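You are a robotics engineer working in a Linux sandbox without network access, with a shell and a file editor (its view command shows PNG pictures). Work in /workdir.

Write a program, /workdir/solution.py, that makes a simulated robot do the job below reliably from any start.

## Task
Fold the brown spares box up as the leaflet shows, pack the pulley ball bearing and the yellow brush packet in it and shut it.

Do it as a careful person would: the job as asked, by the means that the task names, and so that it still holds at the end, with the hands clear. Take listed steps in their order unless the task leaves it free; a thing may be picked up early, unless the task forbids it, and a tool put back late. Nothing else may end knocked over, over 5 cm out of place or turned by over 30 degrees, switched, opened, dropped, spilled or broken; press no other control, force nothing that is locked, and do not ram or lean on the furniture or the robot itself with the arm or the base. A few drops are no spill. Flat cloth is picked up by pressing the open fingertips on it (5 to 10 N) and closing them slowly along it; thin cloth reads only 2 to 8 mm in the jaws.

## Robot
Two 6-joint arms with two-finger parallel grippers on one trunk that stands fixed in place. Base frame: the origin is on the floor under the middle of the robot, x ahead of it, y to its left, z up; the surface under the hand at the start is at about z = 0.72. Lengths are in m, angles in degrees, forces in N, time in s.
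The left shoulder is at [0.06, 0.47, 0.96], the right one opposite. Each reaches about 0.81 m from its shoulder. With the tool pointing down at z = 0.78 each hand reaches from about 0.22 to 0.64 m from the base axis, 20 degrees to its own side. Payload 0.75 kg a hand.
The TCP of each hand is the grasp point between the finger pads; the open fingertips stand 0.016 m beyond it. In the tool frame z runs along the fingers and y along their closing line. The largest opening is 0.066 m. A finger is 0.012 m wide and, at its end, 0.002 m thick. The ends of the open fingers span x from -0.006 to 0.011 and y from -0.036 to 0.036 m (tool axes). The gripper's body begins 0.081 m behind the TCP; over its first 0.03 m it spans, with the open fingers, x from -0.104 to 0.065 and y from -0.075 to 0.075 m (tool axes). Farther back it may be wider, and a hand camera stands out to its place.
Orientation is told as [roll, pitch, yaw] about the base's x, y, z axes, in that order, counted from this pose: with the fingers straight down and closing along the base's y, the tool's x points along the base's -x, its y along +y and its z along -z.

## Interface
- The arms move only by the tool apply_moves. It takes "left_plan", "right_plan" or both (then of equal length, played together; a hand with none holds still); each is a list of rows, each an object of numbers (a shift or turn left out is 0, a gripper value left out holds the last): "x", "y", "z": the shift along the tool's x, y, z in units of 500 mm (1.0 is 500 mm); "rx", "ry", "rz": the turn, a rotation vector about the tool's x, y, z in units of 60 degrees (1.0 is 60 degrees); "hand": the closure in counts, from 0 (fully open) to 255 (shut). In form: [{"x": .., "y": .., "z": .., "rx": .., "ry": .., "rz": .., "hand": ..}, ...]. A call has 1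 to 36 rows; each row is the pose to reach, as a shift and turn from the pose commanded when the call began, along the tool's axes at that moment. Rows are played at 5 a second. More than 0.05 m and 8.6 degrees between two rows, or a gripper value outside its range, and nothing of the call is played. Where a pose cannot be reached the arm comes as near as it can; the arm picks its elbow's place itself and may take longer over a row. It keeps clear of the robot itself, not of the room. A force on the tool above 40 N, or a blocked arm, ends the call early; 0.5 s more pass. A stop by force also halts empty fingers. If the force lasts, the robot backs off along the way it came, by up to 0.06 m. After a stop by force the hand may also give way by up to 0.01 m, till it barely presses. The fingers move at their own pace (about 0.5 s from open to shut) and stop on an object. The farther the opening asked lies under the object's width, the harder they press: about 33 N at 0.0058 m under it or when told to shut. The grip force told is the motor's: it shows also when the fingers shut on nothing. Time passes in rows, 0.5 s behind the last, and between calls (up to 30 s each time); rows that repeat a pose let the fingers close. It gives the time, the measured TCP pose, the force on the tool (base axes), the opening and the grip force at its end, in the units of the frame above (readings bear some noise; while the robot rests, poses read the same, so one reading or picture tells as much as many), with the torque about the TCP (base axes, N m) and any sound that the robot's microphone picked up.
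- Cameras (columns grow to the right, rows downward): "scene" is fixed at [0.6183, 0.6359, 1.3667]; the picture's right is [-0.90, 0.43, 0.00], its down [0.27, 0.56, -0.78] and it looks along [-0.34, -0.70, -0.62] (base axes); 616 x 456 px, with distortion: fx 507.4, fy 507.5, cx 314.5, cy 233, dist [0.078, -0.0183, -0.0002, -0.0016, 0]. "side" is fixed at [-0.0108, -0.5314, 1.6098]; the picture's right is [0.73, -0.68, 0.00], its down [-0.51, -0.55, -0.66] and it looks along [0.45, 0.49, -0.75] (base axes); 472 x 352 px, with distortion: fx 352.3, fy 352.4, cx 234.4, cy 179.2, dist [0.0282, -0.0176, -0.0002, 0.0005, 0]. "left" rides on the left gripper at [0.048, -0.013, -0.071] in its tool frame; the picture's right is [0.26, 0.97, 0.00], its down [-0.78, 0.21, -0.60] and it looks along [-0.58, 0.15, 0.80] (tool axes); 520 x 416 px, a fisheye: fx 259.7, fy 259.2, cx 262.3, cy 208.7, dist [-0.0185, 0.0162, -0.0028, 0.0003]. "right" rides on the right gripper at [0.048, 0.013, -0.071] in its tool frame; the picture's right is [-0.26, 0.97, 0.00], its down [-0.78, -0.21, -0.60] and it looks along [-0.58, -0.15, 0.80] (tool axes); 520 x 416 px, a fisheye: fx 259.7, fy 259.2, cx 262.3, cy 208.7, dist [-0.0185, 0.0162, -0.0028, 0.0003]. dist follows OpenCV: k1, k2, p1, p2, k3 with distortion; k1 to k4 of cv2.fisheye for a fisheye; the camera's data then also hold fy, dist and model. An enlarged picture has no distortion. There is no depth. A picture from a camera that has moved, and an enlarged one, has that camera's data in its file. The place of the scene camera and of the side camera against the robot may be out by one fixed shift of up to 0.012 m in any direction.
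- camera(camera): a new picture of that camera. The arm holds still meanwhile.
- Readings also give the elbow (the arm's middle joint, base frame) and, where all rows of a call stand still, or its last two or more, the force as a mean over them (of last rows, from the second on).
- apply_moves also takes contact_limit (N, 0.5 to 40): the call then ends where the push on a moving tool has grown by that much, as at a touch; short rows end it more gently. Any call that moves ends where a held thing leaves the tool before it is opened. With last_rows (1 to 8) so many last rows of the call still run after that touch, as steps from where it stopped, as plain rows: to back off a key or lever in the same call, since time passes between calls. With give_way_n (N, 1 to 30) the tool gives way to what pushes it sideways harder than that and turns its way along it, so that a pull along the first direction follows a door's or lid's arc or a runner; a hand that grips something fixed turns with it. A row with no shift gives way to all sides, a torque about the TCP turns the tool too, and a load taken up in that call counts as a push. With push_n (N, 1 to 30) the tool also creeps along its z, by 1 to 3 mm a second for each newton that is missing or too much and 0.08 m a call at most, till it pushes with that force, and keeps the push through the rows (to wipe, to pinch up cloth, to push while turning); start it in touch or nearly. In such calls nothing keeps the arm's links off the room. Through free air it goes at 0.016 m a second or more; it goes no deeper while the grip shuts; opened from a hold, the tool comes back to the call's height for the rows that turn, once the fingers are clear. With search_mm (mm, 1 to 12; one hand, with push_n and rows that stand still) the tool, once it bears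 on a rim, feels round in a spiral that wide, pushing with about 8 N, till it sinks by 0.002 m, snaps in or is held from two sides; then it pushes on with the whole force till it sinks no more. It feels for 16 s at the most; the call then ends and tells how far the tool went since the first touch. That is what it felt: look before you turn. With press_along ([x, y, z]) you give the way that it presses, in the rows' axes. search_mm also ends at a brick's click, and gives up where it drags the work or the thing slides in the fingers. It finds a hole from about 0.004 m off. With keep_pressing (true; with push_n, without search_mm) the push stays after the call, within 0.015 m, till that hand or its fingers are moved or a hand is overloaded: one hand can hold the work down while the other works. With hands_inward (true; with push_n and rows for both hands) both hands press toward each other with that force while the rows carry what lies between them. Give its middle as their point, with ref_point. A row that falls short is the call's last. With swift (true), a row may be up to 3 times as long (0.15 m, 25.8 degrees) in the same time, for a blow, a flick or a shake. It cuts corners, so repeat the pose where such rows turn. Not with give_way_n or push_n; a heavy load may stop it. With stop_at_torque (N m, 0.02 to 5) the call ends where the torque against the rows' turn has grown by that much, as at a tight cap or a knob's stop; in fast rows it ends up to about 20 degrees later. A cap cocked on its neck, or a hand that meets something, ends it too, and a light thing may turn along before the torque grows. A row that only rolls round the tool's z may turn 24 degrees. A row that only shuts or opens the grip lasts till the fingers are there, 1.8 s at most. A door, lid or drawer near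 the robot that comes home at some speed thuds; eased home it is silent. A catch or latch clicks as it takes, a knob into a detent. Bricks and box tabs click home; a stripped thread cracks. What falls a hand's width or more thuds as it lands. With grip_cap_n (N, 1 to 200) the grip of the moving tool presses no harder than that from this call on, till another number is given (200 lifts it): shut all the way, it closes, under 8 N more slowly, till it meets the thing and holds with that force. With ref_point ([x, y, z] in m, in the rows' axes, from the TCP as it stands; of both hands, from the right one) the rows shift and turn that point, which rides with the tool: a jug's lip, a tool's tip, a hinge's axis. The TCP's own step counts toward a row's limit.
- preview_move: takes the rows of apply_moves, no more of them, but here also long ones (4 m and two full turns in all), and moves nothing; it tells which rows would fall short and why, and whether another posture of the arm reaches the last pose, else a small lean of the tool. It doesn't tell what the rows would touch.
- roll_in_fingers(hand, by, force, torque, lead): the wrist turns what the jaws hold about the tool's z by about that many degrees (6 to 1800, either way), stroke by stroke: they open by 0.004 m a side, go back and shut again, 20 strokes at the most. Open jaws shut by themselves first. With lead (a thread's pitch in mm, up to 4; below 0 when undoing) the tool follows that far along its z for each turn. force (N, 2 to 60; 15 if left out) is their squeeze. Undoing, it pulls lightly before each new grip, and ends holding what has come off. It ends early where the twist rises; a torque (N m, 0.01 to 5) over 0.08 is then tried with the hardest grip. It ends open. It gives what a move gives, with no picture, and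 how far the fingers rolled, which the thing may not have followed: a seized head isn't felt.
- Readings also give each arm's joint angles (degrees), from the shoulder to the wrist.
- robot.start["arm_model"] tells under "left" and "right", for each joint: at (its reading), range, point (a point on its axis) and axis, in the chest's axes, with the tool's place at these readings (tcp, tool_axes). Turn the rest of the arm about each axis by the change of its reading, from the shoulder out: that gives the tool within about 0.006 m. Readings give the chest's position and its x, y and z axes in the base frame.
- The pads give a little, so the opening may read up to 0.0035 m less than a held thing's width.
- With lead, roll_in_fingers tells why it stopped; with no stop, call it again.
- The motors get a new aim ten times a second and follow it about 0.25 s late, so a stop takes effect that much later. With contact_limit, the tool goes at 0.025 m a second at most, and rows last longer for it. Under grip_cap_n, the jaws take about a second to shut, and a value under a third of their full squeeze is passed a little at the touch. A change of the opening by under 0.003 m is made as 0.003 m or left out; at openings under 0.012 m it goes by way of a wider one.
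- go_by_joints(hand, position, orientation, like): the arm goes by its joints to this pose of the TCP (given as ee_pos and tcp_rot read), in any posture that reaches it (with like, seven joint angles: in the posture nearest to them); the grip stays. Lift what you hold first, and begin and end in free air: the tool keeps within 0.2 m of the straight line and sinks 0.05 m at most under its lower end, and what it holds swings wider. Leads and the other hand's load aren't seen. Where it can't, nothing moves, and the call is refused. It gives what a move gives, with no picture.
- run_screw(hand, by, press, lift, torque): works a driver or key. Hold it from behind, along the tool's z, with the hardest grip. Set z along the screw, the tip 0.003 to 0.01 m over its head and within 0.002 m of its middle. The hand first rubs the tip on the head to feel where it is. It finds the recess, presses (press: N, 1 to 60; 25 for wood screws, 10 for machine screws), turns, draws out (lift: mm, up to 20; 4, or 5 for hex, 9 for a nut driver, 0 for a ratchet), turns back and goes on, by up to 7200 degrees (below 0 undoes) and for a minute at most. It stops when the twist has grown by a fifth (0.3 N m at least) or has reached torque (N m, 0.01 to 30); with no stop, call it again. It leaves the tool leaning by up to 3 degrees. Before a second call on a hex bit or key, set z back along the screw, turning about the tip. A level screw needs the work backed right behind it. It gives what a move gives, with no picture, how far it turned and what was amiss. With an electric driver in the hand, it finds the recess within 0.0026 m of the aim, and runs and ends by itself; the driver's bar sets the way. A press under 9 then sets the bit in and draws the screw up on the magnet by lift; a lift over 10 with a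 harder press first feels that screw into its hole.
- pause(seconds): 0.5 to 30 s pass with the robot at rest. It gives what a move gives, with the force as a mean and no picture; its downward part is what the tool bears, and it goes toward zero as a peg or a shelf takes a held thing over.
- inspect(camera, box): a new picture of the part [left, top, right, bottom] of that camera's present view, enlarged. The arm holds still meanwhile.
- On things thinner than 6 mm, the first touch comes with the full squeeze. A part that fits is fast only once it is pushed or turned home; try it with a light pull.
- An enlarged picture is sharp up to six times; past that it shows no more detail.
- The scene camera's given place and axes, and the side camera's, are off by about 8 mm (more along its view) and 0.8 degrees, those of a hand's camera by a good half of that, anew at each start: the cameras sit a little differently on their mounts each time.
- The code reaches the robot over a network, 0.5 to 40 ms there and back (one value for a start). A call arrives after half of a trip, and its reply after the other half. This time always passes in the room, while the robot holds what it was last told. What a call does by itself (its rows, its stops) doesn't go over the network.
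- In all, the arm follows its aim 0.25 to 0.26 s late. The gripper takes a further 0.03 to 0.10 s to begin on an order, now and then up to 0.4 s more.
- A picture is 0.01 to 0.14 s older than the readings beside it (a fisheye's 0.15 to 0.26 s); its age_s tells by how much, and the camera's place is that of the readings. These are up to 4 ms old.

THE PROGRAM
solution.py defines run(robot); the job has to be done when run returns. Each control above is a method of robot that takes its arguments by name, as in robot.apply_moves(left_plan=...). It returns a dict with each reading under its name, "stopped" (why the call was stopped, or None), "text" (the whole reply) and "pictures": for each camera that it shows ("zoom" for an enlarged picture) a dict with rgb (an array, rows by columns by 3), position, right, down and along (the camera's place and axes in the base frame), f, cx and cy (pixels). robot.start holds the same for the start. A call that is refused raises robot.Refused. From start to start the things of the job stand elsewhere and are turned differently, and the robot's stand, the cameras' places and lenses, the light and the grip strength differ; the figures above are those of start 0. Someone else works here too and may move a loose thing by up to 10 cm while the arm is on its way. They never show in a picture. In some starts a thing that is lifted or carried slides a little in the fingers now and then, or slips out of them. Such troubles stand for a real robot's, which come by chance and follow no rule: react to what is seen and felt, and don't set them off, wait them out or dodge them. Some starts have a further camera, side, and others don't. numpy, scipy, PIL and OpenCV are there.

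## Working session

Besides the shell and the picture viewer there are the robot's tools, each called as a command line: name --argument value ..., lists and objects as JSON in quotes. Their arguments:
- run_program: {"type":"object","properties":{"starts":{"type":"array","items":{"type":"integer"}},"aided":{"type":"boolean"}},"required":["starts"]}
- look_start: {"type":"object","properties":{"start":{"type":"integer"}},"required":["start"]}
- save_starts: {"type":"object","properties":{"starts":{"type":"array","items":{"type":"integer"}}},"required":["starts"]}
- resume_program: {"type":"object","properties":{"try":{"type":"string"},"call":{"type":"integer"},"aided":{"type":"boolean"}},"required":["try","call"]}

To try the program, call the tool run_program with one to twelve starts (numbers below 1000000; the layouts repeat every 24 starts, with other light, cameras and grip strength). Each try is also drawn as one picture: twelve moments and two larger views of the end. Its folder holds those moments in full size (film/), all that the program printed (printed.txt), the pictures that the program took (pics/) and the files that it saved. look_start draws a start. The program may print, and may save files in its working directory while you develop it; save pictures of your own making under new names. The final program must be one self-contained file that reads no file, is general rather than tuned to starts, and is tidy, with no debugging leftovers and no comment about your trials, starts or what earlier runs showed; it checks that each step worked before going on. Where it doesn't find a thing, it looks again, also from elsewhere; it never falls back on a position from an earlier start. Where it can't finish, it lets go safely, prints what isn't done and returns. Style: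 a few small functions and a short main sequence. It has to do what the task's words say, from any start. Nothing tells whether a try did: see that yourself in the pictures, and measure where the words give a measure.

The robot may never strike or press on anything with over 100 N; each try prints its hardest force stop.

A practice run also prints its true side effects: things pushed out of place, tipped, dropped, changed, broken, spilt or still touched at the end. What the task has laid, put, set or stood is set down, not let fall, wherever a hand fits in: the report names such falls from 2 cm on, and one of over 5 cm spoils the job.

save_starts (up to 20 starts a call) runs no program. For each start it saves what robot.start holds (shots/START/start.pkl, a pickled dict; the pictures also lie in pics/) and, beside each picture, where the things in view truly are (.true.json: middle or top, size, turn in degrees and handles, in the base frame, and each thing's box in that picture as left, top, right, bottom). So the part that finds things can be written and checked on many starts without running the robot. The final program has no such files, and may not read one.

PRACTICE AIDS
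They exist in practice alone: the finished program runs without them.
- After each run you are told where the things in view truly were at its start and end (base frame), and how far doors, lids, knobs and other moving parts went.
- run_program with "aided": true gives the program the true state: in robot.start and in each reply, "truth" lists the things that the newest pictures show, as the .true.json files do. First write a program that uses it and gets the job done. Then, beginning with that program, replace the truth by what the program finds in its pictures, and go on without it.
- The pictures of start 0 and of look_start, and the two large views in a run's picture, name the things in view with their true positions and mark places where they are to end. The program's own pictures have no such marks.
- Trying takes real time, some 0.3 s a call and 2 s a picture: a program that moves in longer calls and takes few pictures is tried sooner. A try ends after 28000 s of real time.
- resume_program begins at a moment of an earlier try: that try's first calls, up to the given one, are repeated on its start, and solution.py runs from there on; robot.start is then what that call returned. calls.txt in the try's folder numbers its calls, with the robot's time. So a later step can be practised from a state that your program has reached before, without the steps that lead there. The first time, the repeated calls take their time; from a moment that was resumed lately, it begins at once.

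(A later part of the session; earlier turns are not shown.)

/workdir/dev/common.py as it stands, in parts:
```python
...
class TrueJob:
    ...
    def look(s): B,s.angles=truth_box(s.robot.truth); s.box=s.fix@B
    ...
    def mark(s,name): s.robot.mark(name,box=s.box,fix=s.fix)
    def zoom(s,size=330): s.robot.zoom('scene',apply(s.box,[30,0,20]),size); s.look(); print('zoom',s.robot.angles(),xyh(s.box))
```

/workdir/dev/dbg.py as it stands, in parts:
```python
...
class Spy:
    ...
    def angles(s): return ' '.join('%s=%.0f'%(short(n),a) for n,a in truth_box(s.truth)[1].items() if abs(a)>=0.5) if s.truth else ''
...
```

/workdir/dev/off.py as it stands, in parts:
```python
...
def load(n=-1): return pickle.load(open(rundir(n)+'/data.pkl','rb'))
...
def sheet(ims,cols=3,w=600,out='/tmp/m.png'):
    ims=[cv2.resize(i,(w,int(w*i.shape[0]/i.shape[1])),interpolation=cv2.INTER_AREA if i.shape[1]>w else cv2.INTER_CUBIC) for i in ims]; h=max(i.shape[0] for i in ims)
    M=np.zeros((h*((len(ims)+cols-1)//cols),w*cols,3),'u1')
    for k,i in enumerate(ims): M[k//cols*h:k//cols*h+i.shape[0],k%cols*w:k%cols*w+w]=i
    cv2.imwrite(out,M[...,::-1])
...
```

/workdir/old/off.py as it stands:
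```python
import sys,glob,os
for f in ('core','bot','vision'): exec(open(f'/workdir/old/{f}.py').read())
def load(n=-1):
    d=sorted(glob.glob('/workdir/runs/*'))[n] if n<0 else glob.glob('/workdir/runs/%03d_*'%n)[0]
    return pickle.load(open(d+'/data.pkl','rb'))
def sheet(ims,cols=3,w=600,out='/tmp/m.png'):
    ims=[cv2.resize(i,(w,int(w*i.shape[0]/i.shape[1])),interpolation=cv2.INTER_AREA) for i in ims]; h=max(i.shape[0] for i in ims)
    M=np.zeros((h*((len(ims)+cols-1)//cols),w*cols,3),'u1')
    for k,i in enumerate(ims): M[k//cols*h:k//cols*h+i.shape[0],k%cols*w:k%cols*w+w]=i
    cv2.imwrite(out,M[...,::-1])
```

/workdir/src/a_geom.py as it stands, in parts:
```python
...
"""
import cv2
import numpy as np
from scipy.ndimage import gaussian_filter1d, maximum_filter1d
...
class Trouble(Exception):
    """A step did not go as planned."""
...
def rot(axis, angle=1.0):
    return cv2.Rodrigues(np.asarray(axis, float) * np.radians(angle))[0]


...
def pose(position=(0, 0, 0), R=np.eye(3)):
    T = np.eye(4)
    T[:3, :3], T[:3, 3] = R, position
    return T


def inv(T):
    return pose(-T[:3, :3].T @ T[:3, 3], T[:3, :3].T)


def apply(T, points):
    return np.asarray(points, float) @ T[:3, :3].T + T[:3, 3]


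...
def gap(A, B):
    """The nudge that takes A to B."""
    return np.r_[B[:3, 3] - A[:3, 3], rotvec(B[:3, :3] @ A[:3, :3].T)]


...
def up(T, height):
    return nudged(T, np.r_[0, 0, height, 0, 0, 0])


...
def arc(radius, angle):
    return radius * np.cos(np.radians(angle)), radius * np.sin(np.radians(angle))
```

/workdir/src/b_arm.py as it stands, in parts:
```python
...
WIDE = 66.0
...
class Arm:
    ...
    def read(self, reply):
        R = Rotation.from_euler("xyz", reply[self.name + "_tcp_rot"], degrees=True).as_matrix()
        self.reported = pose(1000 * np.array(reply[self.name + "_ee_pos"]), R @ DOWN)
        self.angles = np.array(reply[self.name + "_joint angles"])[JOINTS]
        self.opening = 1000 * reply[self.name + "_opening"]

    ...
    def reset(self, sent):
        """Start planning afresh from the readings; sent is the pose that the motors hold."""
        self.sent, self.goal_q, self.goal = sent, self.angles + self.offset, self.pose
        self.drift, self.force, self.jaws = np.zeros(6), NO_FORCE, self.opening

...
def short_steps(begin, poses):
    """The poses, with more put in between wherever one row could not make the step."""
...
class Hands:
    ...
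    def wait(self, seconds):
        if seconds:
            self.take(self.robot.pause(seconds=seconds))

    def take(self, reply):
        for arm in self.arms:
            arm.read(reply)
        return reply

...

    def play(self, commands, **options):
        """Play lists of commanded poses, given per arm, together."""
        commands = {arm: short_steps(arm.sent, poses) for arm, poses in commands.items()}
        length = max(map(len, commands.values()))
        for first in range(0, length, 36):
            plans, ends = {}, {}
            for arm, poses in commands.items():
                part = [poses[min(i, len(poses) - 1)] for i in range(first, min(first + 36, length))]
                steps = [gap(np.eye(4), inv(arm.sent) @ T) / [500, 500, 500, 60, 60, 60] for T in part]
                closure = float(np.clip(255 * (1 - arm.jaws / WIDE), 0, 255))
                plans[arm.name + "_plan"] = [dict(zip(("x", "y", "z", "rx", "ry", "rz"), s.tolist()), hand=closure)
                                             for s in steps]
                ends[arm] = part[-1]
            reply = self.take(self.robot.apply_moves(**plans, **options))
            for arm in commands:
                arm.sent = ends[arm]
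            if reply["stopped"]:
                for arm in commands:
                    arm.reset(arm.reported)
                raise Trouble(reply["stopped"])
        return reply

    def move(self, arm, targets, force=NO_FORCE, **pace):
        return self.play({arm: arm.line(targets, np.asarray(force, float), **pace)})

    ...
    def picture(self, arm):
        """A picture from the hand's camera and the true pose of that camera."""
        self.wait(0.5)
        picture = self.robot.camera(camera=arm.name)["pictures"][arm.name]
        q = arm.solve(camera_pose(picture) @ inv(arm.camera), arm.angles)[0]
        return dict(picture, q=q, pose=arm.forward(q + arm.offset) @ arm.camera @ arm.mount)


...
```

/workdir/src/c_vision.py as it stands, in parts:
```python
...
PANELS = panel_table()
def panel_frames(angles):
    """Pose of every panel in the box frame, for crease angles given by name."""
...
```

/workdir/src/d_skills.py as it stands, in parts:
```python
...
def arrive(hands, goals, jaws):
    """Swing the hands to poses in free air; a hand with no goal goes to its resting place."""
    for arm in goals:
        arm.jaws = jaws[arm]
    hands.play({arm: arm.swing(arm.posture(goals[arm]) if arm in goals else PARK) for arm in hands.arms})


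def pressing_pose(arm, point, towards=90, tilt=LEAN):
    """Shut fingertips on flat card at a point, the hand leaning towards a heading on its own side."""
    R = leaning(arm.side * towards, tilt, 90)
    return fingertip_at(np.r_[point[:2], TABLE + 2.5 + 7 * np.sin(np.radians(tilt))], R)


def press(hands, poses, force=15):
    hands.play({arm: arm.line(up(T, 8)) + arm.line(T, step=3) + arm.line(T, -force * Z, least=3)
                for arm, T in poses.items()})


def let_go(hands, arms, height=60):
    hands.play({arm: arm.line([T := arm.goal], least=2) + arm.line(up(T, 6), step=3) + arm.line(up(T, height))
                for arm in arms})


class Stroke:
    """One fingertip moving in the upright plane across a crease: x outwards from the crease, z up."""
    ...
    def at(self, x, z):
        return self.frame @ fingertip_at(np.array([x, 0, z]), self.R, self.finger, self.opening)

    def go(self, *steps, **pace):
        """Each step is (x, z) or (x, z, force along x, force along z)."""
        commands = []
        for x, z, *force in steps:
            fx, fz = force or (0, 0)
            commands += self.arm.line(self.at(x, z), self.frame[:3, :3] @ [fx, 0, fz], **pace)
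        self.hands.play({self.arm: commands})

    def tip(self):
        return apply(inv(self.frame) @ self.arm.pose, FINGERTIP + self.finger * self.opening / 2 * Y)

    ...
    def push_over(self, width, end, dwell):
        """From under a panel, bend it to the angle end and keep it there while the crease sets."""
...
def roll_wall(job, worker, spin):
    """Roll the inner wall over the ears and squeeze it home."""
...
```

```bash
cd /workdir; cat dev/dbg.py dev/common.py dev/dry.py dev/off.py dev/clear.py dev/e8.py dev/e9.py dev/e10.py build.sh show.sh mont.py
```

```text
import pickle, json, time, contextlib, traceback
np.set_printoptions(suppress=True,linewidth=200)
TRUTHNAME={'front':'front wall','rim':'wall top','inner':'inner wall','back':'back wall','lid':'lid','flap':'lid flap'}
for w in('left ','right '): TRUTHNAME.update({w+'side':w+'side',w+'front ear':w+'front ear',w+'back ear':w+'back ear',w+'wing':w+'lid wing'})
def short(n): return ''.join(w[0] for w in n.split()).upper() if ' ' in n else n
def anyproject(p,T,P):
    if p.get('model')=='fisheye': return project(p,T,P)
    c=apply(inv(T),P); z=np.maximum(c[...,2],1); x,y=c[...,0]/z,c[...,1]/z
    if 'dist' in p:
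        k1,k2,p1,p2,k3=p['dist']; r2=np.minimum(x*x+y*y,2); g=1+k1*r2+k2*r2**2+k3*r2**3
        x,y = x*g+2*p1*x*y+p2*(r2+2*x*x), y*g+p1*(r2+2*y*y)+2*p2*x*y
    return np.stack([p['f']*x+p['cx'], p.get('fy',p['f'])*y+p['cy']],-1)
def truth_box(tr):
    b=tr['brown spares box']; return on_table(b['centre'][0]*1000,b['centre'][1]*1000,b['yaw']+90),{n:tr[t]['now'] for n,t in TRUTHNAME.items() if t in tr}
def xyh(B): return np.r_[B[:2,3],rotvec(B[:3,:3])[2]].round(1)
class Spy:
    """wraps the robot: keeps truth, pictures and a call count"""
    def __init__(s,robot):
        s.r=robot; s.start=robot.start; s.Refused=robot.Refused; s.truth={}; s.pics=[]; s.n=0; s.log=[]; s.hands=None; s.note(robot.start,'start',{}); s.marks={}
    def note(s,r,name,kw):
        for t in r.get('truth',[]): s.truth[t['name'].replace('brown spares box ','')]=t
        s.last=r if 'left_ee_pos' in r else s.last
        s.log.append(dict({k:v for k,v in r.items() if k not in('pictures','truth')},call=name,plan={a.name:(a.goal_q-a.offset,a.drift.copy(),0,np.array(a.force)) for a in s.hands.arms} if s.hands else None))
        for k in r:
            if 'sound' in k or 'short' in k or 'hear' in k or 'micro' in k or (k=='stopped' and r[k]): print('  * call',s.n,k,r[k])
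        if name in('camera','inspect'):
            for c,p in r['pictures'].items():
                d=dict(p,cam=kw['camera'],n=s.n,truth=dict(s.truth),zoom=name=='inspect')
                if s.hands:
                    d['tool']={a.name:a.pose for a in s.hands.arms}; d['opening']={a.name:a.opening for a in s.hands.arms}
                    for a in s.hands.arms:
                        if a.name==kw['camera'] and name=='camera':
                            d['q']=a.solve(camera_pose(p)@inv(a.camera),a.angles)[0]; d['pose']=a.forward(d['q']+a.offset)@a.camera@a.mount
                s.pics.append(d)
    def __getattr__(s,name):
        def call(**kw):
            r=getattr(s.r,name)(**kw); s.n+=1; s.note(r,name,kw); return r
        return call
    def zoom(s,cam,P,size):
        p=s.start['pictures'].get(cam) or s.first['pictures'].get(cam)
        if p is None: return
        T=camera_pose(p); c=anyproject(p,T,P); w=size*p['f']/np.linalg.norm(P-T[:3,3])/2; H,W=p['rgb'].shape[:2]; h=w*H/W
        c=np.clip(c,[w,h],[W-w,H-h]); s.inspect(camera=cam,box=[int(v) for v in(c[0]-w,c[1]-h,c[0]+w,c[1]+h)])
    def angles(s): return ' '.join('%s=%.0f'%(short(n),a) for n,a in truth_box(s.truth)[1].items() if abs(a)>=0.5) if s.truth else ''
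    def state(s,arm,tag='',B=None):
        R=np.eye(3) if B is None else B[:3,:3]
        e=R.T@(apply(arm.pose,FINGERTIP)-apply(arm.goal,FINGERTIP)); t=s.truth.get('brown spares box')
        print('#%d'%s.n,tag,arm.name[0],'err',e.round(1),'F',(R.T@s.last[arm.name+'_force']).round(0),'op %.1f'%arm.opening,s.angles(),'box',(xyh(truth_box(s.truth)[0]),t['tilt']) if t else '')
    def mark(s,name,**extra):
        s.marks[name]=pickle.dumps(dict(arms=[a.__dict__ for a in s.hands.arms],truth=s.truth,n=s.n,**extra)); print('MARK',name,'call',s.n)
def resume(robot,run,name):
    """state of an earlier run at a mark; use with resume_program"""
    import glob
    d=pickle.load(open(glob.glob('/workdir/runs/%03d_*'%run)[0]+'/data.pkl','rb')); m=pickle.loads(d['marks'][name])
    h=Hands.__new__(Hands); h.robot=robot; h.arms=[]
    for a in m['arms']:
        arm=Arm.__new__(Arm); arm.__dict__.update(a); h.arms.append(arm)
    h.left,h.right=h.arms; robot.hands=h; robot.first=d['start']; robot.truth={**m['truth'],**robot.truth}; robot.n=m['n']
    return h,m
VIEWS=np.array([[47,23,111,59,20,-99],[58,57,45,-28,64,-103],[44,54,49,49,87,9],[40,20,106,22,76,30],[43,23,114,69,32,91],[62,55,45,-26,78,124],[67,31,97,-67,45,16]],float)
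def setup(robot):
    h=robot.hands=Hands(robot)
    for a in h.arms: h.jump(a,PARK)
    box=truth_box(robot.truth)[0]; shots=[]
    for a in h.arms:
        for q in VIEWS:
            h.play({a:a.swing(q)}); p=h.picture(a)
            f=fit(p,box,{},box_doubt=(.1,.1),camera_doubt=(12,4),reaches=(30,20,12,7,4,2.5))
            if len(f['points'])>40: shots.append((a,p,f))
        h.play({a:a.swing(PARK)})
    box,spread=calibrate(h.arms,shots,truth_box(robot.truth)[0])
    print([len(f['points']) for _,_,f in shots],np.round(spread,1),xyh(box),xyh(truth_box(robot.truth)[0]))
    for a in h.arms:
        print(a.offset.round(2),gap(np.eye(4),a.mount).round(1)); a.goal_q=a.goal_q+a.offset; a.goal=a.forward(a.goal_q)
    robot.mark('cal',box=box)
    return h,box

class TrueJob:
    def __init__(s,robot,run,mark):
        s.robot=robot; s.hands,m=resume(robot,run,mark); s.box=m['box']; s.fix=m.get('fix',s.box@inv(truth_box(m['truth'])[0])); s.look()
        for a in s.hands.arms: a.side=1 if a.name=='left' else -1
    def look(s): B,s.angles=truth_box(s.robot.truth); s.box=s.fix@B
    def note(s,tag,arm): s.robot.state(arm,tag,s.box)
    def mark(s,name): s.robot.mark(name,box=s.box,fix=s.fix)
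    def zoom(s,size=330): s.robot.zoom('scene',apply(s.box,[30,0,20]),size); s.look(); print('zoom',s.robot.angles(),xyh(s.box))
exec(open('/workdir/dev/off.py').read()); exec(open('/workdir/dev/clear.py').read())
_cmd=Arm.command
def _c(self,q,force):
    T=_cmd(self,q,force); return (q.copy(),T)
Arm.command=_c
LEAF=[inv(on_table(*c)) for c in((435,-228,-73),(500,-220,-80),(550,-210,-93),(585,-50,-85),(590,-115,-94),(615,10,-90),(600,60,-46))]
def leaflet(P):
    out=[]
    for T in LEAF:
        p=apply(T,P); out.append(np.sqrt(np.maximum(-p[:,0],0)**2+np.maximum((0.36*p[:,2]-p[:,1])*.94,0)**2+np.maximum(p[:,2]-265,0)**2).min())
    return min(out)
class DryHands(Hands):
    def __init__(s,job):
        st=start(3); s.job=job; s.left,s.right=s.arms=Arm(st,'left'),Arm(st,'right'); s.clear(); s.every=3
        for a in s.arms: a.angles=PARK.copy(); a.reset(None); a.sent=(PARK,None)
    def clear(s): s.m=dict(hands=999,platform=999,leaflet=999,limit=999,q4=999,reach=0,table=999,card=999); s.rows=0
    def wait(s,t): s.rows+=5*t
    def picture(s,arm): pass
    def play(s,commands,**kw):
        n=max(map(len,commands.values())); s.rows+=n+3; m=s.m
        for i in sorted(set(range(0,n,s.every))|{n-1}):
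            for a,c in commands.items(): a.sent=c[min(i,len(c)-1)]; a.angles=a.sent[0]; a.opening=a.jaws
            C=[cloud(a,a.angles,a.jaws) for a in s.arms]; A=[np.vstack(c) for c in C]
            m['hands']=min(m['hands'],dist(A[0][::2],A[1][::2])); card=card_cloud(s.job.box,s.job.angles) if s.job.angles else []
            for a,P,c in zip(s.arms,A,C):
                if a not in commands: continue
                m['platform']=min(m['platform'],platform(P)); m['leaflet']=min(m['leaflet'],leaflet(P)); m['limit']=min(m['limit'],margin(a,a.angles))
                m['table']=min(m['table'],c[1][:,2].min()-720); m['card']=min(m['card'],dist(card,c[1]))
                p=a.chain(a.angles)[1]; m['reach']=max(m['reach'],np.linalg.norm(p[4]-p[1]))
                if a.goal[2,3]<760: m['q4']=min(m['q4'],abs(a.angles[4]))
class DryJob:
    def __init__(s,x,y,psi,angles={}): s.box=on_table(x,y,psi); s.angles=dict(angles); s.hands=DryHands(s)
    def note(s,*a): pass
    def look(s,*a,**k): pass
    def run(s,f,*a,tag='',**k):
        s.hands.clear()
        try: f(s,*a,**k); e=''
        except Trouble as t: e=str(t)
        print('%-14s'%(tag or f.__name__),' '.join('%s=%.0f'%kv for kv in s.hands.m.items()),'t=%.0f'%(s.hands.rows/5),[a.angles.round().astype(int).tolist() for a in s.hands.arms],e)
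import sys,glob,os,pickle,json,time
for f in sorted(glob.glob('/workdir/src/[a-y]*.py'))+['/workdir/dev/dbg.py']: exec(compile(open(f).read(),f,'exec'))
def rundir(n=-1): return sorted(glob.glob('/workdir/runs/*'))[n] if n<0 else glob.glob('/workdir/runs/%03d_*'%n)[0]
def load(n=-1): return pickle.load(open(rundir(n)+'/data.pkl','rb'))
def start(s): return pickle.load(open(f'/workdir/shots/{s}/start.pkl','rb'))
def sheet(ims,cols=3,w=600,out='/tmp/m.png'):
    ims=[cv2.resize(i,(w,int(w*i.shape[0]/i.shape[1])),interpolation=cv2.INTER_AREA if i.shape[1]>w else cv2.INTER_CUBIC) for i in ims]; h=max(i.shape[0] for i in ims)
    M=np.zeros((h*((len(ims)+cols-1)//cols),w*cols,3),'u1')
    for k,i in enumerate(ims): M[k//cols*h:k//cols*h+i.shape[0],k%cols*w:k%cols*w+w]=i
    cv2.imwrite(out,M[...,::-1])
def overlay(pic,C,ang,f=None,k=2):
    im=cv2.resize(pic['rgb'],None,fx=k,fy=k,interpolation=cv2.INTER_CUBIC); F=panel_frames(ang)
    for u in anyproject(pic,C,placed(F[OWNER],SPOTS)): cv2.circle(im,tuple(((u+.5)*k).astype(int).clip(-9999,9999).tolist()),1,(255,255,255),-1)
    if f:
        for u in f['pixels']: cv2.circle(im,tuple(((u+.5)*k).astype(int).tolist()),2,(0,255,0),-1)
    return im
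from scipy.spatial import cKDTree
def _box(x,y,z,d=8):
    g=np.stack(np.meshgrid(*[np.linspace(a,b,max(2,int((b-a)/d)+2)) for a,b in(x,y,z)],indexing='ij'),-1); m=np.ones(g.shape[:3],bool); m[1:-1,1:-1,1:-1]=False; return g[m]
def hand_cloud(name,op):
    s=-1 if name=='left' else 1
    F=[]
    for sg in(1,-1):
        for d in np.arange(0,98,4.):
            for x in np.linspace(max(-4-.32*d,-27),min(8+.3*d,27),5):
                for y in(min(.1*d,7),min(2+.36*d,25)): F.append([x,sg*(op/2+y),16-d])
    a=np.linspace(0,6.28,14); W=[[36*np.cos(t),36*np.sin(t),z] for t in a for z in np.arange(-225,-149,12)]
    return np.array(F),np.vstack([_box((-22,22),(-75,75),(-111,-81)),_box((-45,12),(-24,24),(-150,-111)),_box((-122,-45),(-24,24),(-152,-102)),_box((20,65),(s*13-12,s*13+12),(-108,-78)),W])
_C={}
def cloud(arm,q,op):
    k=(arm.name,round(op))
    if k not in _C: _C[k]=hand_cloud(arm.name,op)
    T,p,_=arm.chain(q); F,Bd=_C[k]; d=unit(p[2]-p[4]); e1=unit(np.cross(d,Z)); e2=np.cross(d,e1)
    fore=np.array([p[4]+d*l+30*(np.cos(t)*e1+np.sin(t)*e2) for l in range(0,200,25) for t in np.linspace(0,6.28,8)])
    return apply(T,F),np.vstack([apply(T,Bd),fore])
def card_cloud(B,ang,names=None):
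    Fr=panel_frames(ang); out=[]
    for i,n in enumerate(PANELS):
        P=apply(Fr[i],SPOTS[OWNER==i]) if (OWNER==i).any() else np.zeros((0,3))
        if names is None or n in names: out.append(P[P[:,2]>5])
    return apply(B,np.vstack(out))
def dist(A,Bc): return cKDTree(A).query(Bc)[0].min() if len(A) and len(Bc) else 999
def platform(P): return np.hypot(np.maximum(P[:,0]-190,0),np.maximum(P[:,2]-835,0)).min()
def margin(arm,q): return min((q-arm.limits[0]).min(),(arm.limits[1]-q).min())
def park(job,arm,name,spot,yaw):
    h=job.hands; t=job.robot.truth[name]; p=apply(job.fix,np.array(t['centre'])*1000)
    if yaw is None: yaw=(t['yaw']+90)%180-90
    at=lambda p,z: fingertip_at(np.array([p[0],p[1],TABLE+z]),leaning(yaw+90,0,0))
    arrive(h,{arm:at(p,60)},{arm:66}); h.move(arm,at(p,4),step=10); print('grip',h.grip(arm,0,cap=20))
    h.move(arm,[at(p,12),at(spot,12),at(spot,4)],step=15); job.note('parked',arm); h.grip(arm,66); h.move(arm,at(spot,60))
def main(robot):
    job=TrueJob(robot,19,'parked'); h=job.hands; L,R=h.arms
    fold_panel(job,'left side',L,(0,81.5,90),39.1,(0,0),142,0); job.look(); job.note('left',L)
    fold_panel(job,'right side',R,(0,-81.5,-90),39.1,(0,0),142,180); job.look(); job.note('right',R)
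    shift_box(job,L,on_table(370,0,0)); job.zoom()
    job.mark('sides')
    for a in(L,R):
        for f in(1,0): fold_ear(job,a,f,150); job.look(); job.note('done',a); h.picture(a)
    arrive(h,{},{}); job.zoom(); job.mark('ears')
def main(robot):
    job=TrueJob(robot,21,'ears'); h=job.hands; L,R=h.arms
    fold_panel(job,'front',R,(-61.5,0,180),82.5,(10,0),105,180,dwell=3); job.zoom(250); h.picture(R); job.mark('front'); assert job.angles['front']>20
    note=job.note
    def n2(t,a): note(t,a); job.zoom(220) if t in('(-37, 42, -1, -5)','op 40','op 20','squeezed') else 0
    job.note=n2
    roll_wall(job,R,180); h.picture(R); arrive(h,{},{}); job.zoom(250); job.mark('rolled')
def main(robot):
    job=TrueJob(robot,21,'ears'); h=job.hands; L,R=h.arms
    s=Stroke(h,R,job.box@pose([-61.5,0,0],rot(Z,180)),180); held=pressing_pose(L,apply(job.box,[10,0,0])); w=82.5
    arrive(h,{L:up(held,60),R:s.at(w+20,70)},{L:0,R:50}); press(h,{L:held})
    def say(t):
        job.look(); F=panel_frames(job.angles)[list(PANELS).index('inner')]; e=apply(F,[-144,0,1.5]); e=np.array([-61.5-e[0],e[2]])
        print(t,s.tip().round(1),'rel',(s.tip()[[0,2]]-e).round(1),[job.angles[k] for k in('front','rim','inner')],np.round(robot.last['right_force']),R.drift[:3].round(1)); return s.tip()[0]-e[0]
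    for push,tilt in ((8,40),(13,40),(8,15)):
        print('trial',push,tilt); s=Stroke(h,R,job.box@pose([-61.5,0,0],rot(Z,180)),180,tilt)
        s.go((w-8,20),(w-8,2),step=6); s.go((w-8,15),(w+5,10)); s.go((w+5,0),step=3); s.go((w,0,-push,0),least=6); say('push')
        for z in (2,4,6,7.5,9,10.5,12,14,16,19):
            s.go((np.sqrt(w*w-z*z),z,-push,1),least=2)
            if say(z)<-5: break
        s.go((w+10,z+3),(w+14,25))
    s.go((w+20,70)); let_go(h,[L])
#!/bin/bash
# usage: build.sh exp.py  (experiment build: src/[a-y]* + dev/dbg.py + exp)
cd /workdir; cat src/[a-y]*.py dev/dbg.py "$@" > solution.py
cat >> solution.py <<'F'
def run(robot):
    with open('log.txt','w') as f, contextlib.redirect_stdout(f):
        spy=Spy(robot); spy.first=robot.start; t0=time.time()
        try: main(spy)
        except Exception: traceback.print_exc(file=f)
        print('calls',spy.n,'real',round(time.time()-t0),'cpu',round(time.process_time()))
        pickle.dump(dict(log=spy.log,pics=spy.pics,start=spy.first,marks=spy.marks),open('data.pkl','wb'))
F
#!/bin/bash
# last run's log (angles that are not of interest can be cut with $1)
cd /workdir; r=$(ls -d runs/* | tail -1); sed -E "s/box \(array//; s/ +/ /g; s/(${1:-XX})=[-0-9]* //g" $r/log.txt
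import sys
from PIL import Image, ImageDraw
def mont(files,out,cols=3,w=None):
    ims=[Image.open(f).convert('RGB') for f in files]
    if w is None: w=max(i.width for i in ims)
    ims=[i.resize((w,int(i.height*w/i.width)),Image.LANCZOS) for i in ims]
    h=max(i.height for i in ims)
    rows=(len(ims)+cols-1)//cols
    M=Image.new('RGB',(w*cols,h*rows))
    for k,(i,f) in enumerate(zip(ims,files)):
        d=ImageDraw.Draw(i); d.rectangle([0,0,min(w,7*len(f[-30:])),12],fill=(0,0,0)); d.text((2,0),f[-30:],fill=(255,255,0))
        M.paste(i,((k%cols)*w,(k//cols)*h))
    M.save(out)
if __name__=='__main__':
    mont(sys.argv[4:],sys.argv[1],int(sys.argv[2]),int(sys.argv[3]) or None)
```

View /workdir/start0/pics/000_scene.png

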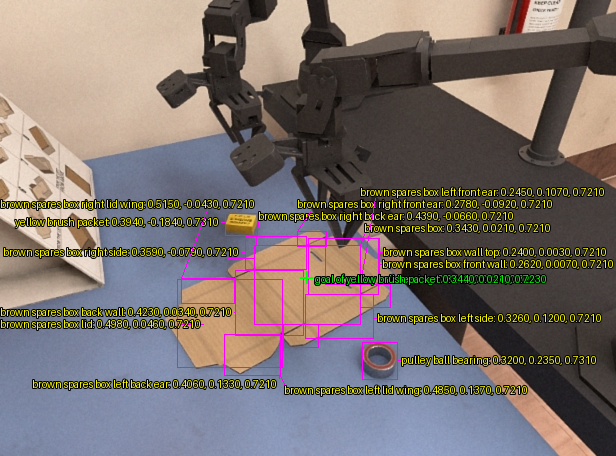

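```bash
cd /workdir; cat > dev/e11.py <<'F'
def main(robot):
    job=TrueJob(robot,21,'ears'); h=job.hands; L,R=h.arms
    frame=job.box@pose([-61.5,0,0],rot(Z,180))
    s=Stroke(h,R,frame,180,15); held=pressing_pose(L,apply(job.box,[10,0,0])); w=82.5
    arrive(h,{L:up(held,60),R:s.at(w+20,70)},{L:0,R:50}); press(h,{L:held})
    def say(t):
        job.look(); F=panel_frames(job.angles)[list(PANELS).index('inner')]; e=apply(F,[-144,0,1.5]); e=np.array([-61.5-e[0],e[2]])
        print(t,s.tip().round(1),'rel',(s.tip()[[0,2]]-e).round(1),[job.angles[k] for k in('front','rim','inner')],np.round(robot.last['right_force']))
    s.go((w+5,10)); s.go((w+5,0),step=3); s.go((w,0,-8,0),least=6); say('push')
    a0=0
    for a in (5,10,20,30,40,50,58):
        s.go(*[(arc(w,b)[0],arc(w,b)[1]+1,*np.add(arc(-8,b),arc(1.2,b+90))) for b in np.arange(a0+1,a+.1,1.0 if a<=10 else 2)]); a0=a; say(a)
    h.wait(2); s.go(arc(w+10,a),least=3); s.go((w+14,arc(w+10,a)[1])); h.wait(.5); say('released')
    s=Stroke(h,R,frame,180,40); s.go((w+14,25)); s.go((w+5,5),step=5); s.go((w-9,5),step=4); say('under')
    s.push_over(w,105,3); say('over'); let_go(h,[L]); job.zoom(250); job.mark('front'); assert job.angles['front']>20
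    note=job.note
    def n2(t,a): note(t,a); job.zoom(220) if t in('(-37, 42, -1, -5)','op 40','op 20','squeezed') else 0
    job.note=n2
    roll_wall(job,R,180); h.picture(R); arrive(h,{},{}); job.zoom(250); job.mark('rolled')
F
./build.sh dev/common.py dev/e11.py
```

```text
(no output)
```

resume_program --try "021_start3" --call 166 --aided true

```text
start 3: the program ran to its end; ended at 452 s after 39 calls; force stops 0; side effects: spares box is still touched; spares box front is still touched; spares box inner is still touched; picture: runs/027_start3/film.png
truly, at the start (base frame, m): brown spares box middle [0.324, -0.033, 0.721], turned -92.0 degrees; pulley ball bearing middle [0.393, 0.183, 0.731], turned 169.0 degrees; brown spares box inside top [0.325, -0.033, 0.723], turned -92.0 degrees; yellow brush packet middle [0.416, -0.233, 0.731], turned -55.0 degrees; brown spares box right back ear middle [0.401, -0.136, 0.721], turned to 0.0 degrees (shut 90.0, open 0.0); brown spares box right side middle [0.32, -0.134, 0.721], turned to 0.0 degrees (shut 90.0, open 0.0); brown spares box right lid wing middle [0.48, -0.129, 0.721], turned to 0.0 degrees (shut 90.0, open 0.0); brown spares box left side middle [0.327, 0.068, 0.721], turned to 0.0 degrees (shut 90.0, open 0.0); brown spares box right front ear middle [0.238, -0.131, 0.721], turned to -0.0 degrees (shut 90.0, open 0.0); brown spares box left back ear middle [0.407, 0.065, 0.721], turned to 0.0 degrees (shut 90.0, open 0.0); brown spares box back wall middle [0.405, -0.035, 0.721], turned to -0.0 degrees (shut 90.0, open 0.0); brown spares box left front ear middle [0.244, 0.071, 0.721], turned to -0.0 degrees (shut 90.0, open 0.0); brown spares box lid middle [0.481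, -0.038, 0.721], turned to -0.0 degrees (shut 90.0, open 0.0); brown spares box left lid wing middle [0.486, 0.053, 0.721], turned to 0.0 degrees (shut 90.0, open 0.0); brown spares box front wall middle [0.242, -0.03, 0.721], turned to -0.0 degrees (shut 90.0, open 0.0); brown spares box wall top middle [0.219, -0.03, 0.721], turned to -0.0 degrees (shut 90.0, open 0.0)
truly, at the end (base frame, m): brown spares box middle [0.344, 0.021, 0.721], turned 1.0 degrees; pulley ball bearing middle [0.325, 0.38, 0.731], turned 169.0 degrees; brown spares box inside top [0.344, 0.022, 0.723], turned 1.0 degrees; yellow brush packet middle [0.323, -0.381, 0.731], turned -54.0 degrees; brown spares box inner wall middle [0.345, -0.021, 0.746], turned to 55.1 degrees (shut 90.0, open 0.0); brown spares box wall top middle [0.345, -0.037, 0.761], turned to 83.8 degrees (shut 90.0, open 0.0); brown spares box front wall middle [0.345, -0.041, 0.741], turned to 90.8 degrees (shut 90.0, open 0.0); brown spares box back wall middle [0.344, 0.102, 0.722], turned to 0.3 degrees (shut 90.0, open 0.0); brown spares box right front ear middle [0.403, -0.035, 0.742], turned to 93.4 degrees (shut 90.0, open 0.0); brown spares box left back ear middle [0.284, 0.079, 0.741], turned to 87.3 degrees (shut 90.0, open 0.0); brown spares box right back ear middle [0.404, 0.079, 0.741], turned to 90.3 degrees (shut 90.0, open 0.0); brown spares box left front ear middle [0.287, -0.037, 0.742], turned to 93.3 degrees (shut 90.0, open 0.0); brown spares box right side middle [0.426, 0.022, 0.741], turned to 88.4 degrees (shut 90.0, open 0.0); brown spares box left side middle [0.262, 0.02, 0.741], turned to 88.3 degrees (shut 90.0, open 0.0); brown spares box lid middle [0.343, 0.178, 0.722], turned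 to 0.1 degrees (shut 90.0, open 0.0); brown spares box left lid wing middle [0.252, 0.179, 0.722], turned to 0.1 degrees (shut 90.0, open 0.0)
truly, parts that move: brown spares box right back ear turns from 90 (shut) to 0 (open) degrees: 0 at the start, 0 to 90.4 on the way, 90.3 at the end; brown spares box right side turns from 90 (shut) to 0 (open) degrees: 0 at the start, 0 to 88.4 on the way, 88.4 at the end; brown spares box right lid wing turns from 90 (shut) to 0 (open) degrees: 0 at the start, 0 to 0.1 on the way, 0.1 at the end; brown spares box left side turns from 90 (shut) to 0 (open) degrees: 0 at the start, 0 to 88.3 on the way, 88.3 at the end; brown spares box right front ear turns from 90 (shut) to 0 (open) degrees: -0 at the start, -0 to 105.5 on the way, 93.4 at the end; brown spares box left back ear turns from 90 (shut) to 0 (open) degrees: 0 at the start, 0 to 87.4 on the way, 87.3 at the end; brown spares box back wall turns from 90 (shut) to 0 (open) degrees: -0 at the start, -0 to 0.3 on the way, 0.3 at the end; brown spares box left front ear turns from 90 (shut) to 0 (open) degrees: -0 at the start, -0 to 102 on the way, 93.3 at the end
```

```bash
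cd /workdir; ./show.sh 'LBE|RBE'
```

```text
push [83.2 0.6 1.6] rel [ 0.7 -0.2] [0.0, 0.5, -0.0] [ -9. -22. 12.]
5 [83.2 0.1 6. ] rel [ 0.9 -0.3] [3.1, 0.5, -0.0] [ 4. -8. -9.]
10 [82.5 0.6 13. ] rel [ 1. -0.3] [4.6, 4.1, 3.4] [ 4. -10. -8.]
20 [78.4 0.8 27.7] rel [1.2 0.5] [8.6, 10.6, 9.6] [ 2. -10. -7.]
30 [70.5 0.2 40.6] rel [1.9 0.1] [12.0, 21.7, 13.9] [ 2. -9. -4.]
40 [ 47.8 -16.4 52.6] rel [-34.6 48.8] [0.1, 4.0, -1.4] [ 1. 1. -8.]
50 [ 41.2 -14.5 61.1] rel [-41.2 57.3] [0.1, 4.0, -1.4] [-0. -1. -6.]
58 [ 35.7 -13.1 65.9] rel [-46.7 62.1] [0.1, 4.0, -1.4] [-6. -7. 2.]
released [96.2 0.2 79.2] rel [13.8 75.4] [0.1, 4.0, -1.4] [ 8. 8. -6.]
under [77.9 3.1 2.5] rel [-4. -7.8] [2.3, 6.7, 0.7] [-8. -8. 7.]
over [102.8 -1.2 68.8] rel [44.6 9.2] [40.4, 8.5, 0.2] [ 5. 6. -7.]
zoom front=40 rim=8 LS=84 LFE=89 RS=86 RFE=90 [340.4 20.9 91.2]
MARK front call 190
#193 behind r err [-0.3 0.5 -0.8] F [ 2. -2. 4.] op 49.8 front=40 rim=8 LS=84 LFE=89 RS=86 RFE=90 ([344., 21., 91.]), 0)
#194 (40, 58, -3, 0) r err [ 6.4 -0.4 6.5] F [-10. 5. 9.] op 49.6 front=54 rim=28 inner=9 LS=84 LFE=89 RS=86 RFE=90 ([344., 21., 91.]), 0)
#195 (15, 64, -4, 0) r err [8.9 3.3 3.1] F [-11. 6. 3.] op 49.8 front=83 rim=19 inner=4 LS=84 LFE=89 RS=86 RFE=90 ([344., 21., 91.]), 0)
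#196 (-5, 66, -5, 0) r err [7. 5.6 1.3] F [-14. 7. 1.] op 49.2 front=91 rim=27 inner=7 LS=84 LFE=92 RS=86 RFE=92 ([344., 21., 91.]), 0)
#197 (-20, 62, -4, -2) r err [3.8 3.8 1.1] F [-15. 7. 3.] op 49.2 front=92 rim=43 inner=11 LS=84 LFE=102 RS=86 RFE=106 ([344., 21., 91.]), 0)
#198 (-33, 52, -3, -4) r err [ 0.8 2.9 -1.6] F [-12. 8. 5.] op 49.4 front=91 rim=68 inner=10 LS=84 LFE=101 RS=86 RFE=105 ([344., 21., 91.]), 0)
#199 (-37, 42, -1, -5) r err [ 1.8 1.7 -0.6] F [-10. 6. 7.] op 49.6 front=91 rim=67 inner=28 LS=85 LFE=101 RS=86 RFE=104 ([344., 21., 91.]), 0)
zoom front=91 rim=67 inner=28 LS=85 LFE=101 RS=86 RFE=104 [340.4 20.9 91.2]
#201 (-36, 32, 0, -5) r err [-0.4 1.3 -2.5] F [2. 0. 6.] op 50.0 front=91 rim=67 inner=50 LS=86 LFE=96 RS=86 RFE=96 ([344., 21., 91.]), 0)
#202 (-32, 22, 0, -4) r err [ 0.3 1.3 -0.2] F [ 4. -1. 6.] op 50.0 front=91 rim=75 inner=54 LS=87 LFE=95 RS=87 RFE=95 ([344., 21., 91.]), 0)
#203 op 40 r err [ 3.6 -0.9 3.7] F [-6. 5. 5.] op 40.1 front=86 rim=80 inner=52 LS=87 LFE=89 RS=87 RFE=89 ([344., 21., 91.]), 0)
zoom front=86 rim=80 inner=52 LS=87 LFE=89 RS=87 RFE=89 [340.4 20.9 91.2]
 * call 205 stopped stopped in row 4 (right hand): the held thing left the tool; the commanded pose is now the measured one
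Traceback (most recent call last):
 File "solution.py", line 790, in run
 try: main(spy)
 ~~~~^^^^^
 File "solution.py", line 786, in main
 roll_wall(job,R,180); h.picture(R); arrive(h,{},{}); job.zoom(250); job.mark('rolled')
 ~~~~~~~~~^^^^^^^^^^^
 File "solution.py", line 676, in roll_wall
 stroke.go((3 - opening if opening < 40 else -28, z), least=4)
 ~~~~~~~~~^^^^^^^^^^^^^^^^^^^^^^^^^^^^^^^^^^^^^^^^^^^^^^^^^^^^
 File "solution.py", line 549, in go
 self.hands.play({self.arm: commands})
 ~~~~~~~~~~~~~~~^^^^^^^^^^^^^^^^^^^^^^
 File "solution.py", line 280, in play
 raise Trouble(reply["stopped"])
<run_path>.Trouble: stopped in row 4 (right hand): the held thing left the tool; the commanded pose is now the measured one
calls 205 real 99 cpu 2
```

```bash
cd /workdir; ls runs/027_start3/pics runs/027_start3/film; python3 - <<'F'
exec(open('dev/off.py').read())
d=load(27); print(len(d['pics']))
sheet([p['rgb'] for p in d['pics']],cols=3,w=600)
F
```

```text
runs/027_start3/film:
00_381s.png
01_381s.png
02_402s.png
03_402s.png
04_402s.png
05_424s.png
06_424s.png
07_448s.png
08_448s.png
09_448s.png
10_452s.png
11_452s.png

runs/027_start3/pics:
209_zoom.json
209_zoom.png
235_zoom.json
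235_zoom.png
245_zoom.json
245_zoom.png
250_zoom.json
250_zoom.png
3
```

View /tmp/m.png

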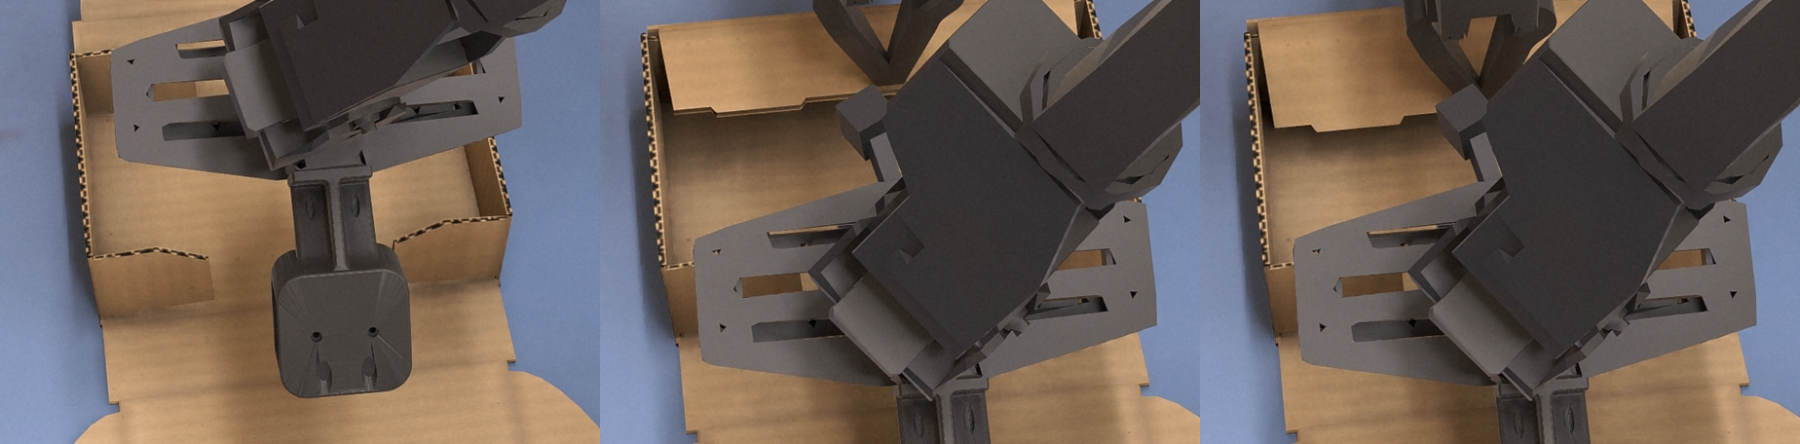

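```bash
cd /workdir; python3 - <<'F'
s=open('src/b_arm.py').read()
old=s[s.index("    def play(self, commands, **options):"):s.index("    def move(self, arm")]
new='''    def play(self, commands, **options):
        """Play lists of commanded poses, given per arm, together."""
        while any(commands.values()):
            commands = {arm: short_steps(arm.sent, poses or [arm.sent]) for arm, poses in commands.items()}
            count, plans = min(36, max(map(len, commands.values()))), {}
            for arm, poses in commands.items():
                poses += poses[-1:] * (count - len(poses))
                steps = [gap(np.eye(4), inv(arm.sent) @ T) / [500, 500, 500, 60, 60, 60] for T in poses[:count]]
                closure = float(np.clip(255 * (1 - arm.jaws / WIDE), 0, 255))
                plans[arm.name + "_plan"] = [dict(zip(("x", "y", "z", "rx", "ry", "rz"), s.tolist()), hand=closure)
                                             for s in steps]
                arm.sent = poses[count - 1]
            stopped = self.take(self.robot.apply_moves(**plans, **options))["stopped"]
            if stopped and "left the tool" in stopped:
                count = int(re.search(r"row (\\d+)", stopped)[1]) - 1
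                for arm in commands:
                    arm.sent = arm.reported
            elif stopped:
                for arm in commands:
                    arm.reset(arm.reported)
                raise Trouble(stopped)
            commands = {arm: poses[count:] for arm, poses in commands.items()}

'''
s=s.replace(old,new)
open('src/b_arm.py','w').write(s)
s=open('src/a_geom.py').read()
s=s.replace("import cv2\n","import re\n\nimport cv2\n",1)
open('src/a_geom.py','w').write(s)
F
cat > dev/e11.py <<'F'
def main(robot):
    job=TrueJob(robot,21,'ears'); h=job.hands; L,R=h.arms
    frame=job.box@pose([-61.5,0,0],rot(Z,180))
    s=Stroke(h,R,frame,180,15); held=pressing_pose(L,apply(job.box,[10,0,0])); w=82.5
    arrive(h,{L:up(held,60),R:s.at(w+20,70)},{L:0,R:50}); press(h,{L:held})
    def say(t):
        job.look(); F=panel_frames(job.angles)[list(PANELS).index('inner')]; p=apply(inv(F)@inv(job.box)@frame,s.tip())-[-144,0,1.5]
        print(t,s.tip().round(1),'rel',p[[0,2]].round(1),[job.angles[k] for k in('front','rim','inner')],np.round(robot.last['right_force']))
    s.go((w+5,10)); s.go((w+5,0),step=3); s.go((w,0,-8,0),least=6); say('push')
    a0=0
    for a in (10,20,30,40,50,60,70):
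        s.go(*[(39.1+arc(43.4,b)[0],arc(43.4,b)[1]+1,*np.add(arc(-8,b),arc(1.2,b+90))) for b in np.arange(a0+2.5,a+.1,2.5)]); a0=a; say(a)
    s.go((39+arc(55,a)[0],arc(55,a)[1]),least=3); s.go((w+14,arc(55,a)[1])); h.wait(.5); say('released')
    s=Stroke(h,R,frame,180,40); s.go((w+14,25)); s.go((w+5,7),step=5); s.go((w-9,7),step=4); say('under')
    s.push_over(w,105,3); say('over'); let_go(h,[L]); job.zoom(250); job.mark('front'); assert job.angles['front']>20
    roll_wall(job,R,180); h.picture(R); arrive(h,{},{}); job.zoom(250); job.mark('rolled')
F
./build.sh dev/common.py dev/e11.py
```

```text
(no output)
```

resume_program --try "021_start3" --call 166 --aided true

```text
start 3: the program ran to its end; ended at 466 s after 48 calls; force stops 0; side effects: none; picture: runs/028_start3/film.png
truly, at the start (base frame, m): brown spares box middle [0.324, -0.033, 0.721], turned -92.0 degrees; pulley ball bearing middle [0.393, 0.183, 0.731], turned 169.0 degrees; brown spares box inside top [0.325, -0.033, 0.723], turned -92.0 degrees; yellow brush packet middle [0.416, -0.233, 0.731], turned -55.0 degrees; brown spares box right back ear middle [0.401, -0.136, 0.721], turned to 0.0 degrees (shut 90.0, open 0.0); brown spares box right side middle [0.32, -0.134, 0.721], turned to 0.0 degrees (shut 90.0, open 0.0); brown spares box right lid wing middle [0.48, -0.129, 0.721], turned to 0.0 degrees (shut 90.0, open 0.0); brown spares box left side middle [0.327, 0.068, 0.721], turned to 0.0 degrees (shut 90.0, open 0.0); brown spares box right front ear middle [0.238, -0.131, 0.721], turned to -0.0 degrees (shut 90.0, open 0.0); brown spares box left back ear middle [0.407, 0.065, 0.721], turned to 0.0 degrees (shut 90.0, open 0.0); brown spares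 box back wall middle [0.405, -0.035, 0.721], turned to -0.0 degrees (shut 90.0, open 0.0); brown spares box left front ear middle [0.244, 0.071, 0.721], turned to -0.0 degrees (shut 90.0, open 0.0); brown spares box lid middle [0.481, -0.038, 0.721], turned to -0.0 degrees (shut 90.0, open 0.0); brown spares box left lid wing middle [0.486, 0.053, 0.721], turned to 0.0 degrees (shut 90.0, open 0.0); brown spares box front wall middle [0.242, -0.03, 0.721], turned to -0.0 degrees (shut 90.0, open 0.0); brown spares box wall top middle [0.219, -0.03, 0.721], turned to -0.0 degrees (shut 90.0, open 0.0)
truly, at the end (base frame, m): brown spares box middle [0.347, 0.02, 0.721], turned 2.0 degrees; pulley ball bearing middle [0.325, 0.38, 0.731], turned 169.0 degrees; brown spares box inside top [0.347, 0.022, 0.723], turned 2.0 degrees; yellow brush packet middle [0.323, -0.381, 0.731], turned -54.0 degrees; brown spares box lid flap middle [0.34, 0.249, 0.722], turned to -0.0 degrees (shut 90.0, open 0.0); brown spares box lid middle [0.342, 0.177, 0.722], turned to 0.1 degrees (shut 90.0, open 0.0); brown spares box right lid wing middle [0.433, 0.182, 0.722], turned to 0.1 degrees (shut 90.0, open 0.0); brown spares box left lid wing middle [0.251, 0.177, 0.722], turned to 0.1 degrees (shut 90.0, open 0.0); leaflet middle [0.635, -0.406, 0.853], turned -93.0 degrees; brown spares box wall top middle [0.35, -0.064, 0.756], turned to 55.1 degrees (shut 90.0, open 0.0); brown spares box inner wall middle [0.349, -0.048, 0.771], turned to 33.9 degrees (shut 90.0, open 0.0); brown spares box back wall middle [0.345, 0.101, 0.721], turned to 0.0 degrees (shut 90.0, open 0.0); brown spares box right back ear middle [0.406, 0.08, 0.742], turned to 90.2 degrees (shut 90.0,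 open 0.0); brown spares box left back ear middle [0.284, 0.077, 0.743], turned to 87.3 degrees (shut 90.0, open 0.0); brown spares box front wall middle [0.349, -0.054, 0.737], turned to 52.5 degrees (shut 90.0, open 0.0); brown spares box left front ear middle [0.29, -0.041, 0.743], turned to 88.4 degrees (shut 90.0, open 0.0)
truly, parts that move: brown spares box right back ear turns from 90 (shut) to 0 (open) degrees: 0 at the start, 0 to 90.4 on the way, 90.2 at the end; brown spares box right side turns from 90 (shut) to 0 (open) degrees: 0 at the start, 0 to 90.8 on the way, 87 at the end; brown spares box right lid wing turns from 90 (shut) to 0 (open) degrees: 0 at the start, 0 to 0.1 on the way, 0.1 at the end; brown spares box left side turns from 90 (shut) to 0 (open) degrees: 0 at the start, 0 to 90.8 on the way, 85.2 at the end; brown spares box right front ear turns from 90 (shut) to 0 (open) degrees: -0 at the start, -0 to 96.3 on the way, 88.7 at the end; brown spares box left back ear turns from 90 (shut) to 0 (open) degrees: 0 at the start, 0 to 87.4 on the way, 87.3 at the end; brown spares box back wall turns from 90 (shut) to 0 (open) degrees: -0 at the start, -0 to 2.2 on the way, 0 at the end; brown spares box left front ear turns from 90 (shut) to 0 (open) degrees: -0 at the start, -0 to 97.9 on the way, 88.4 at the end
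```

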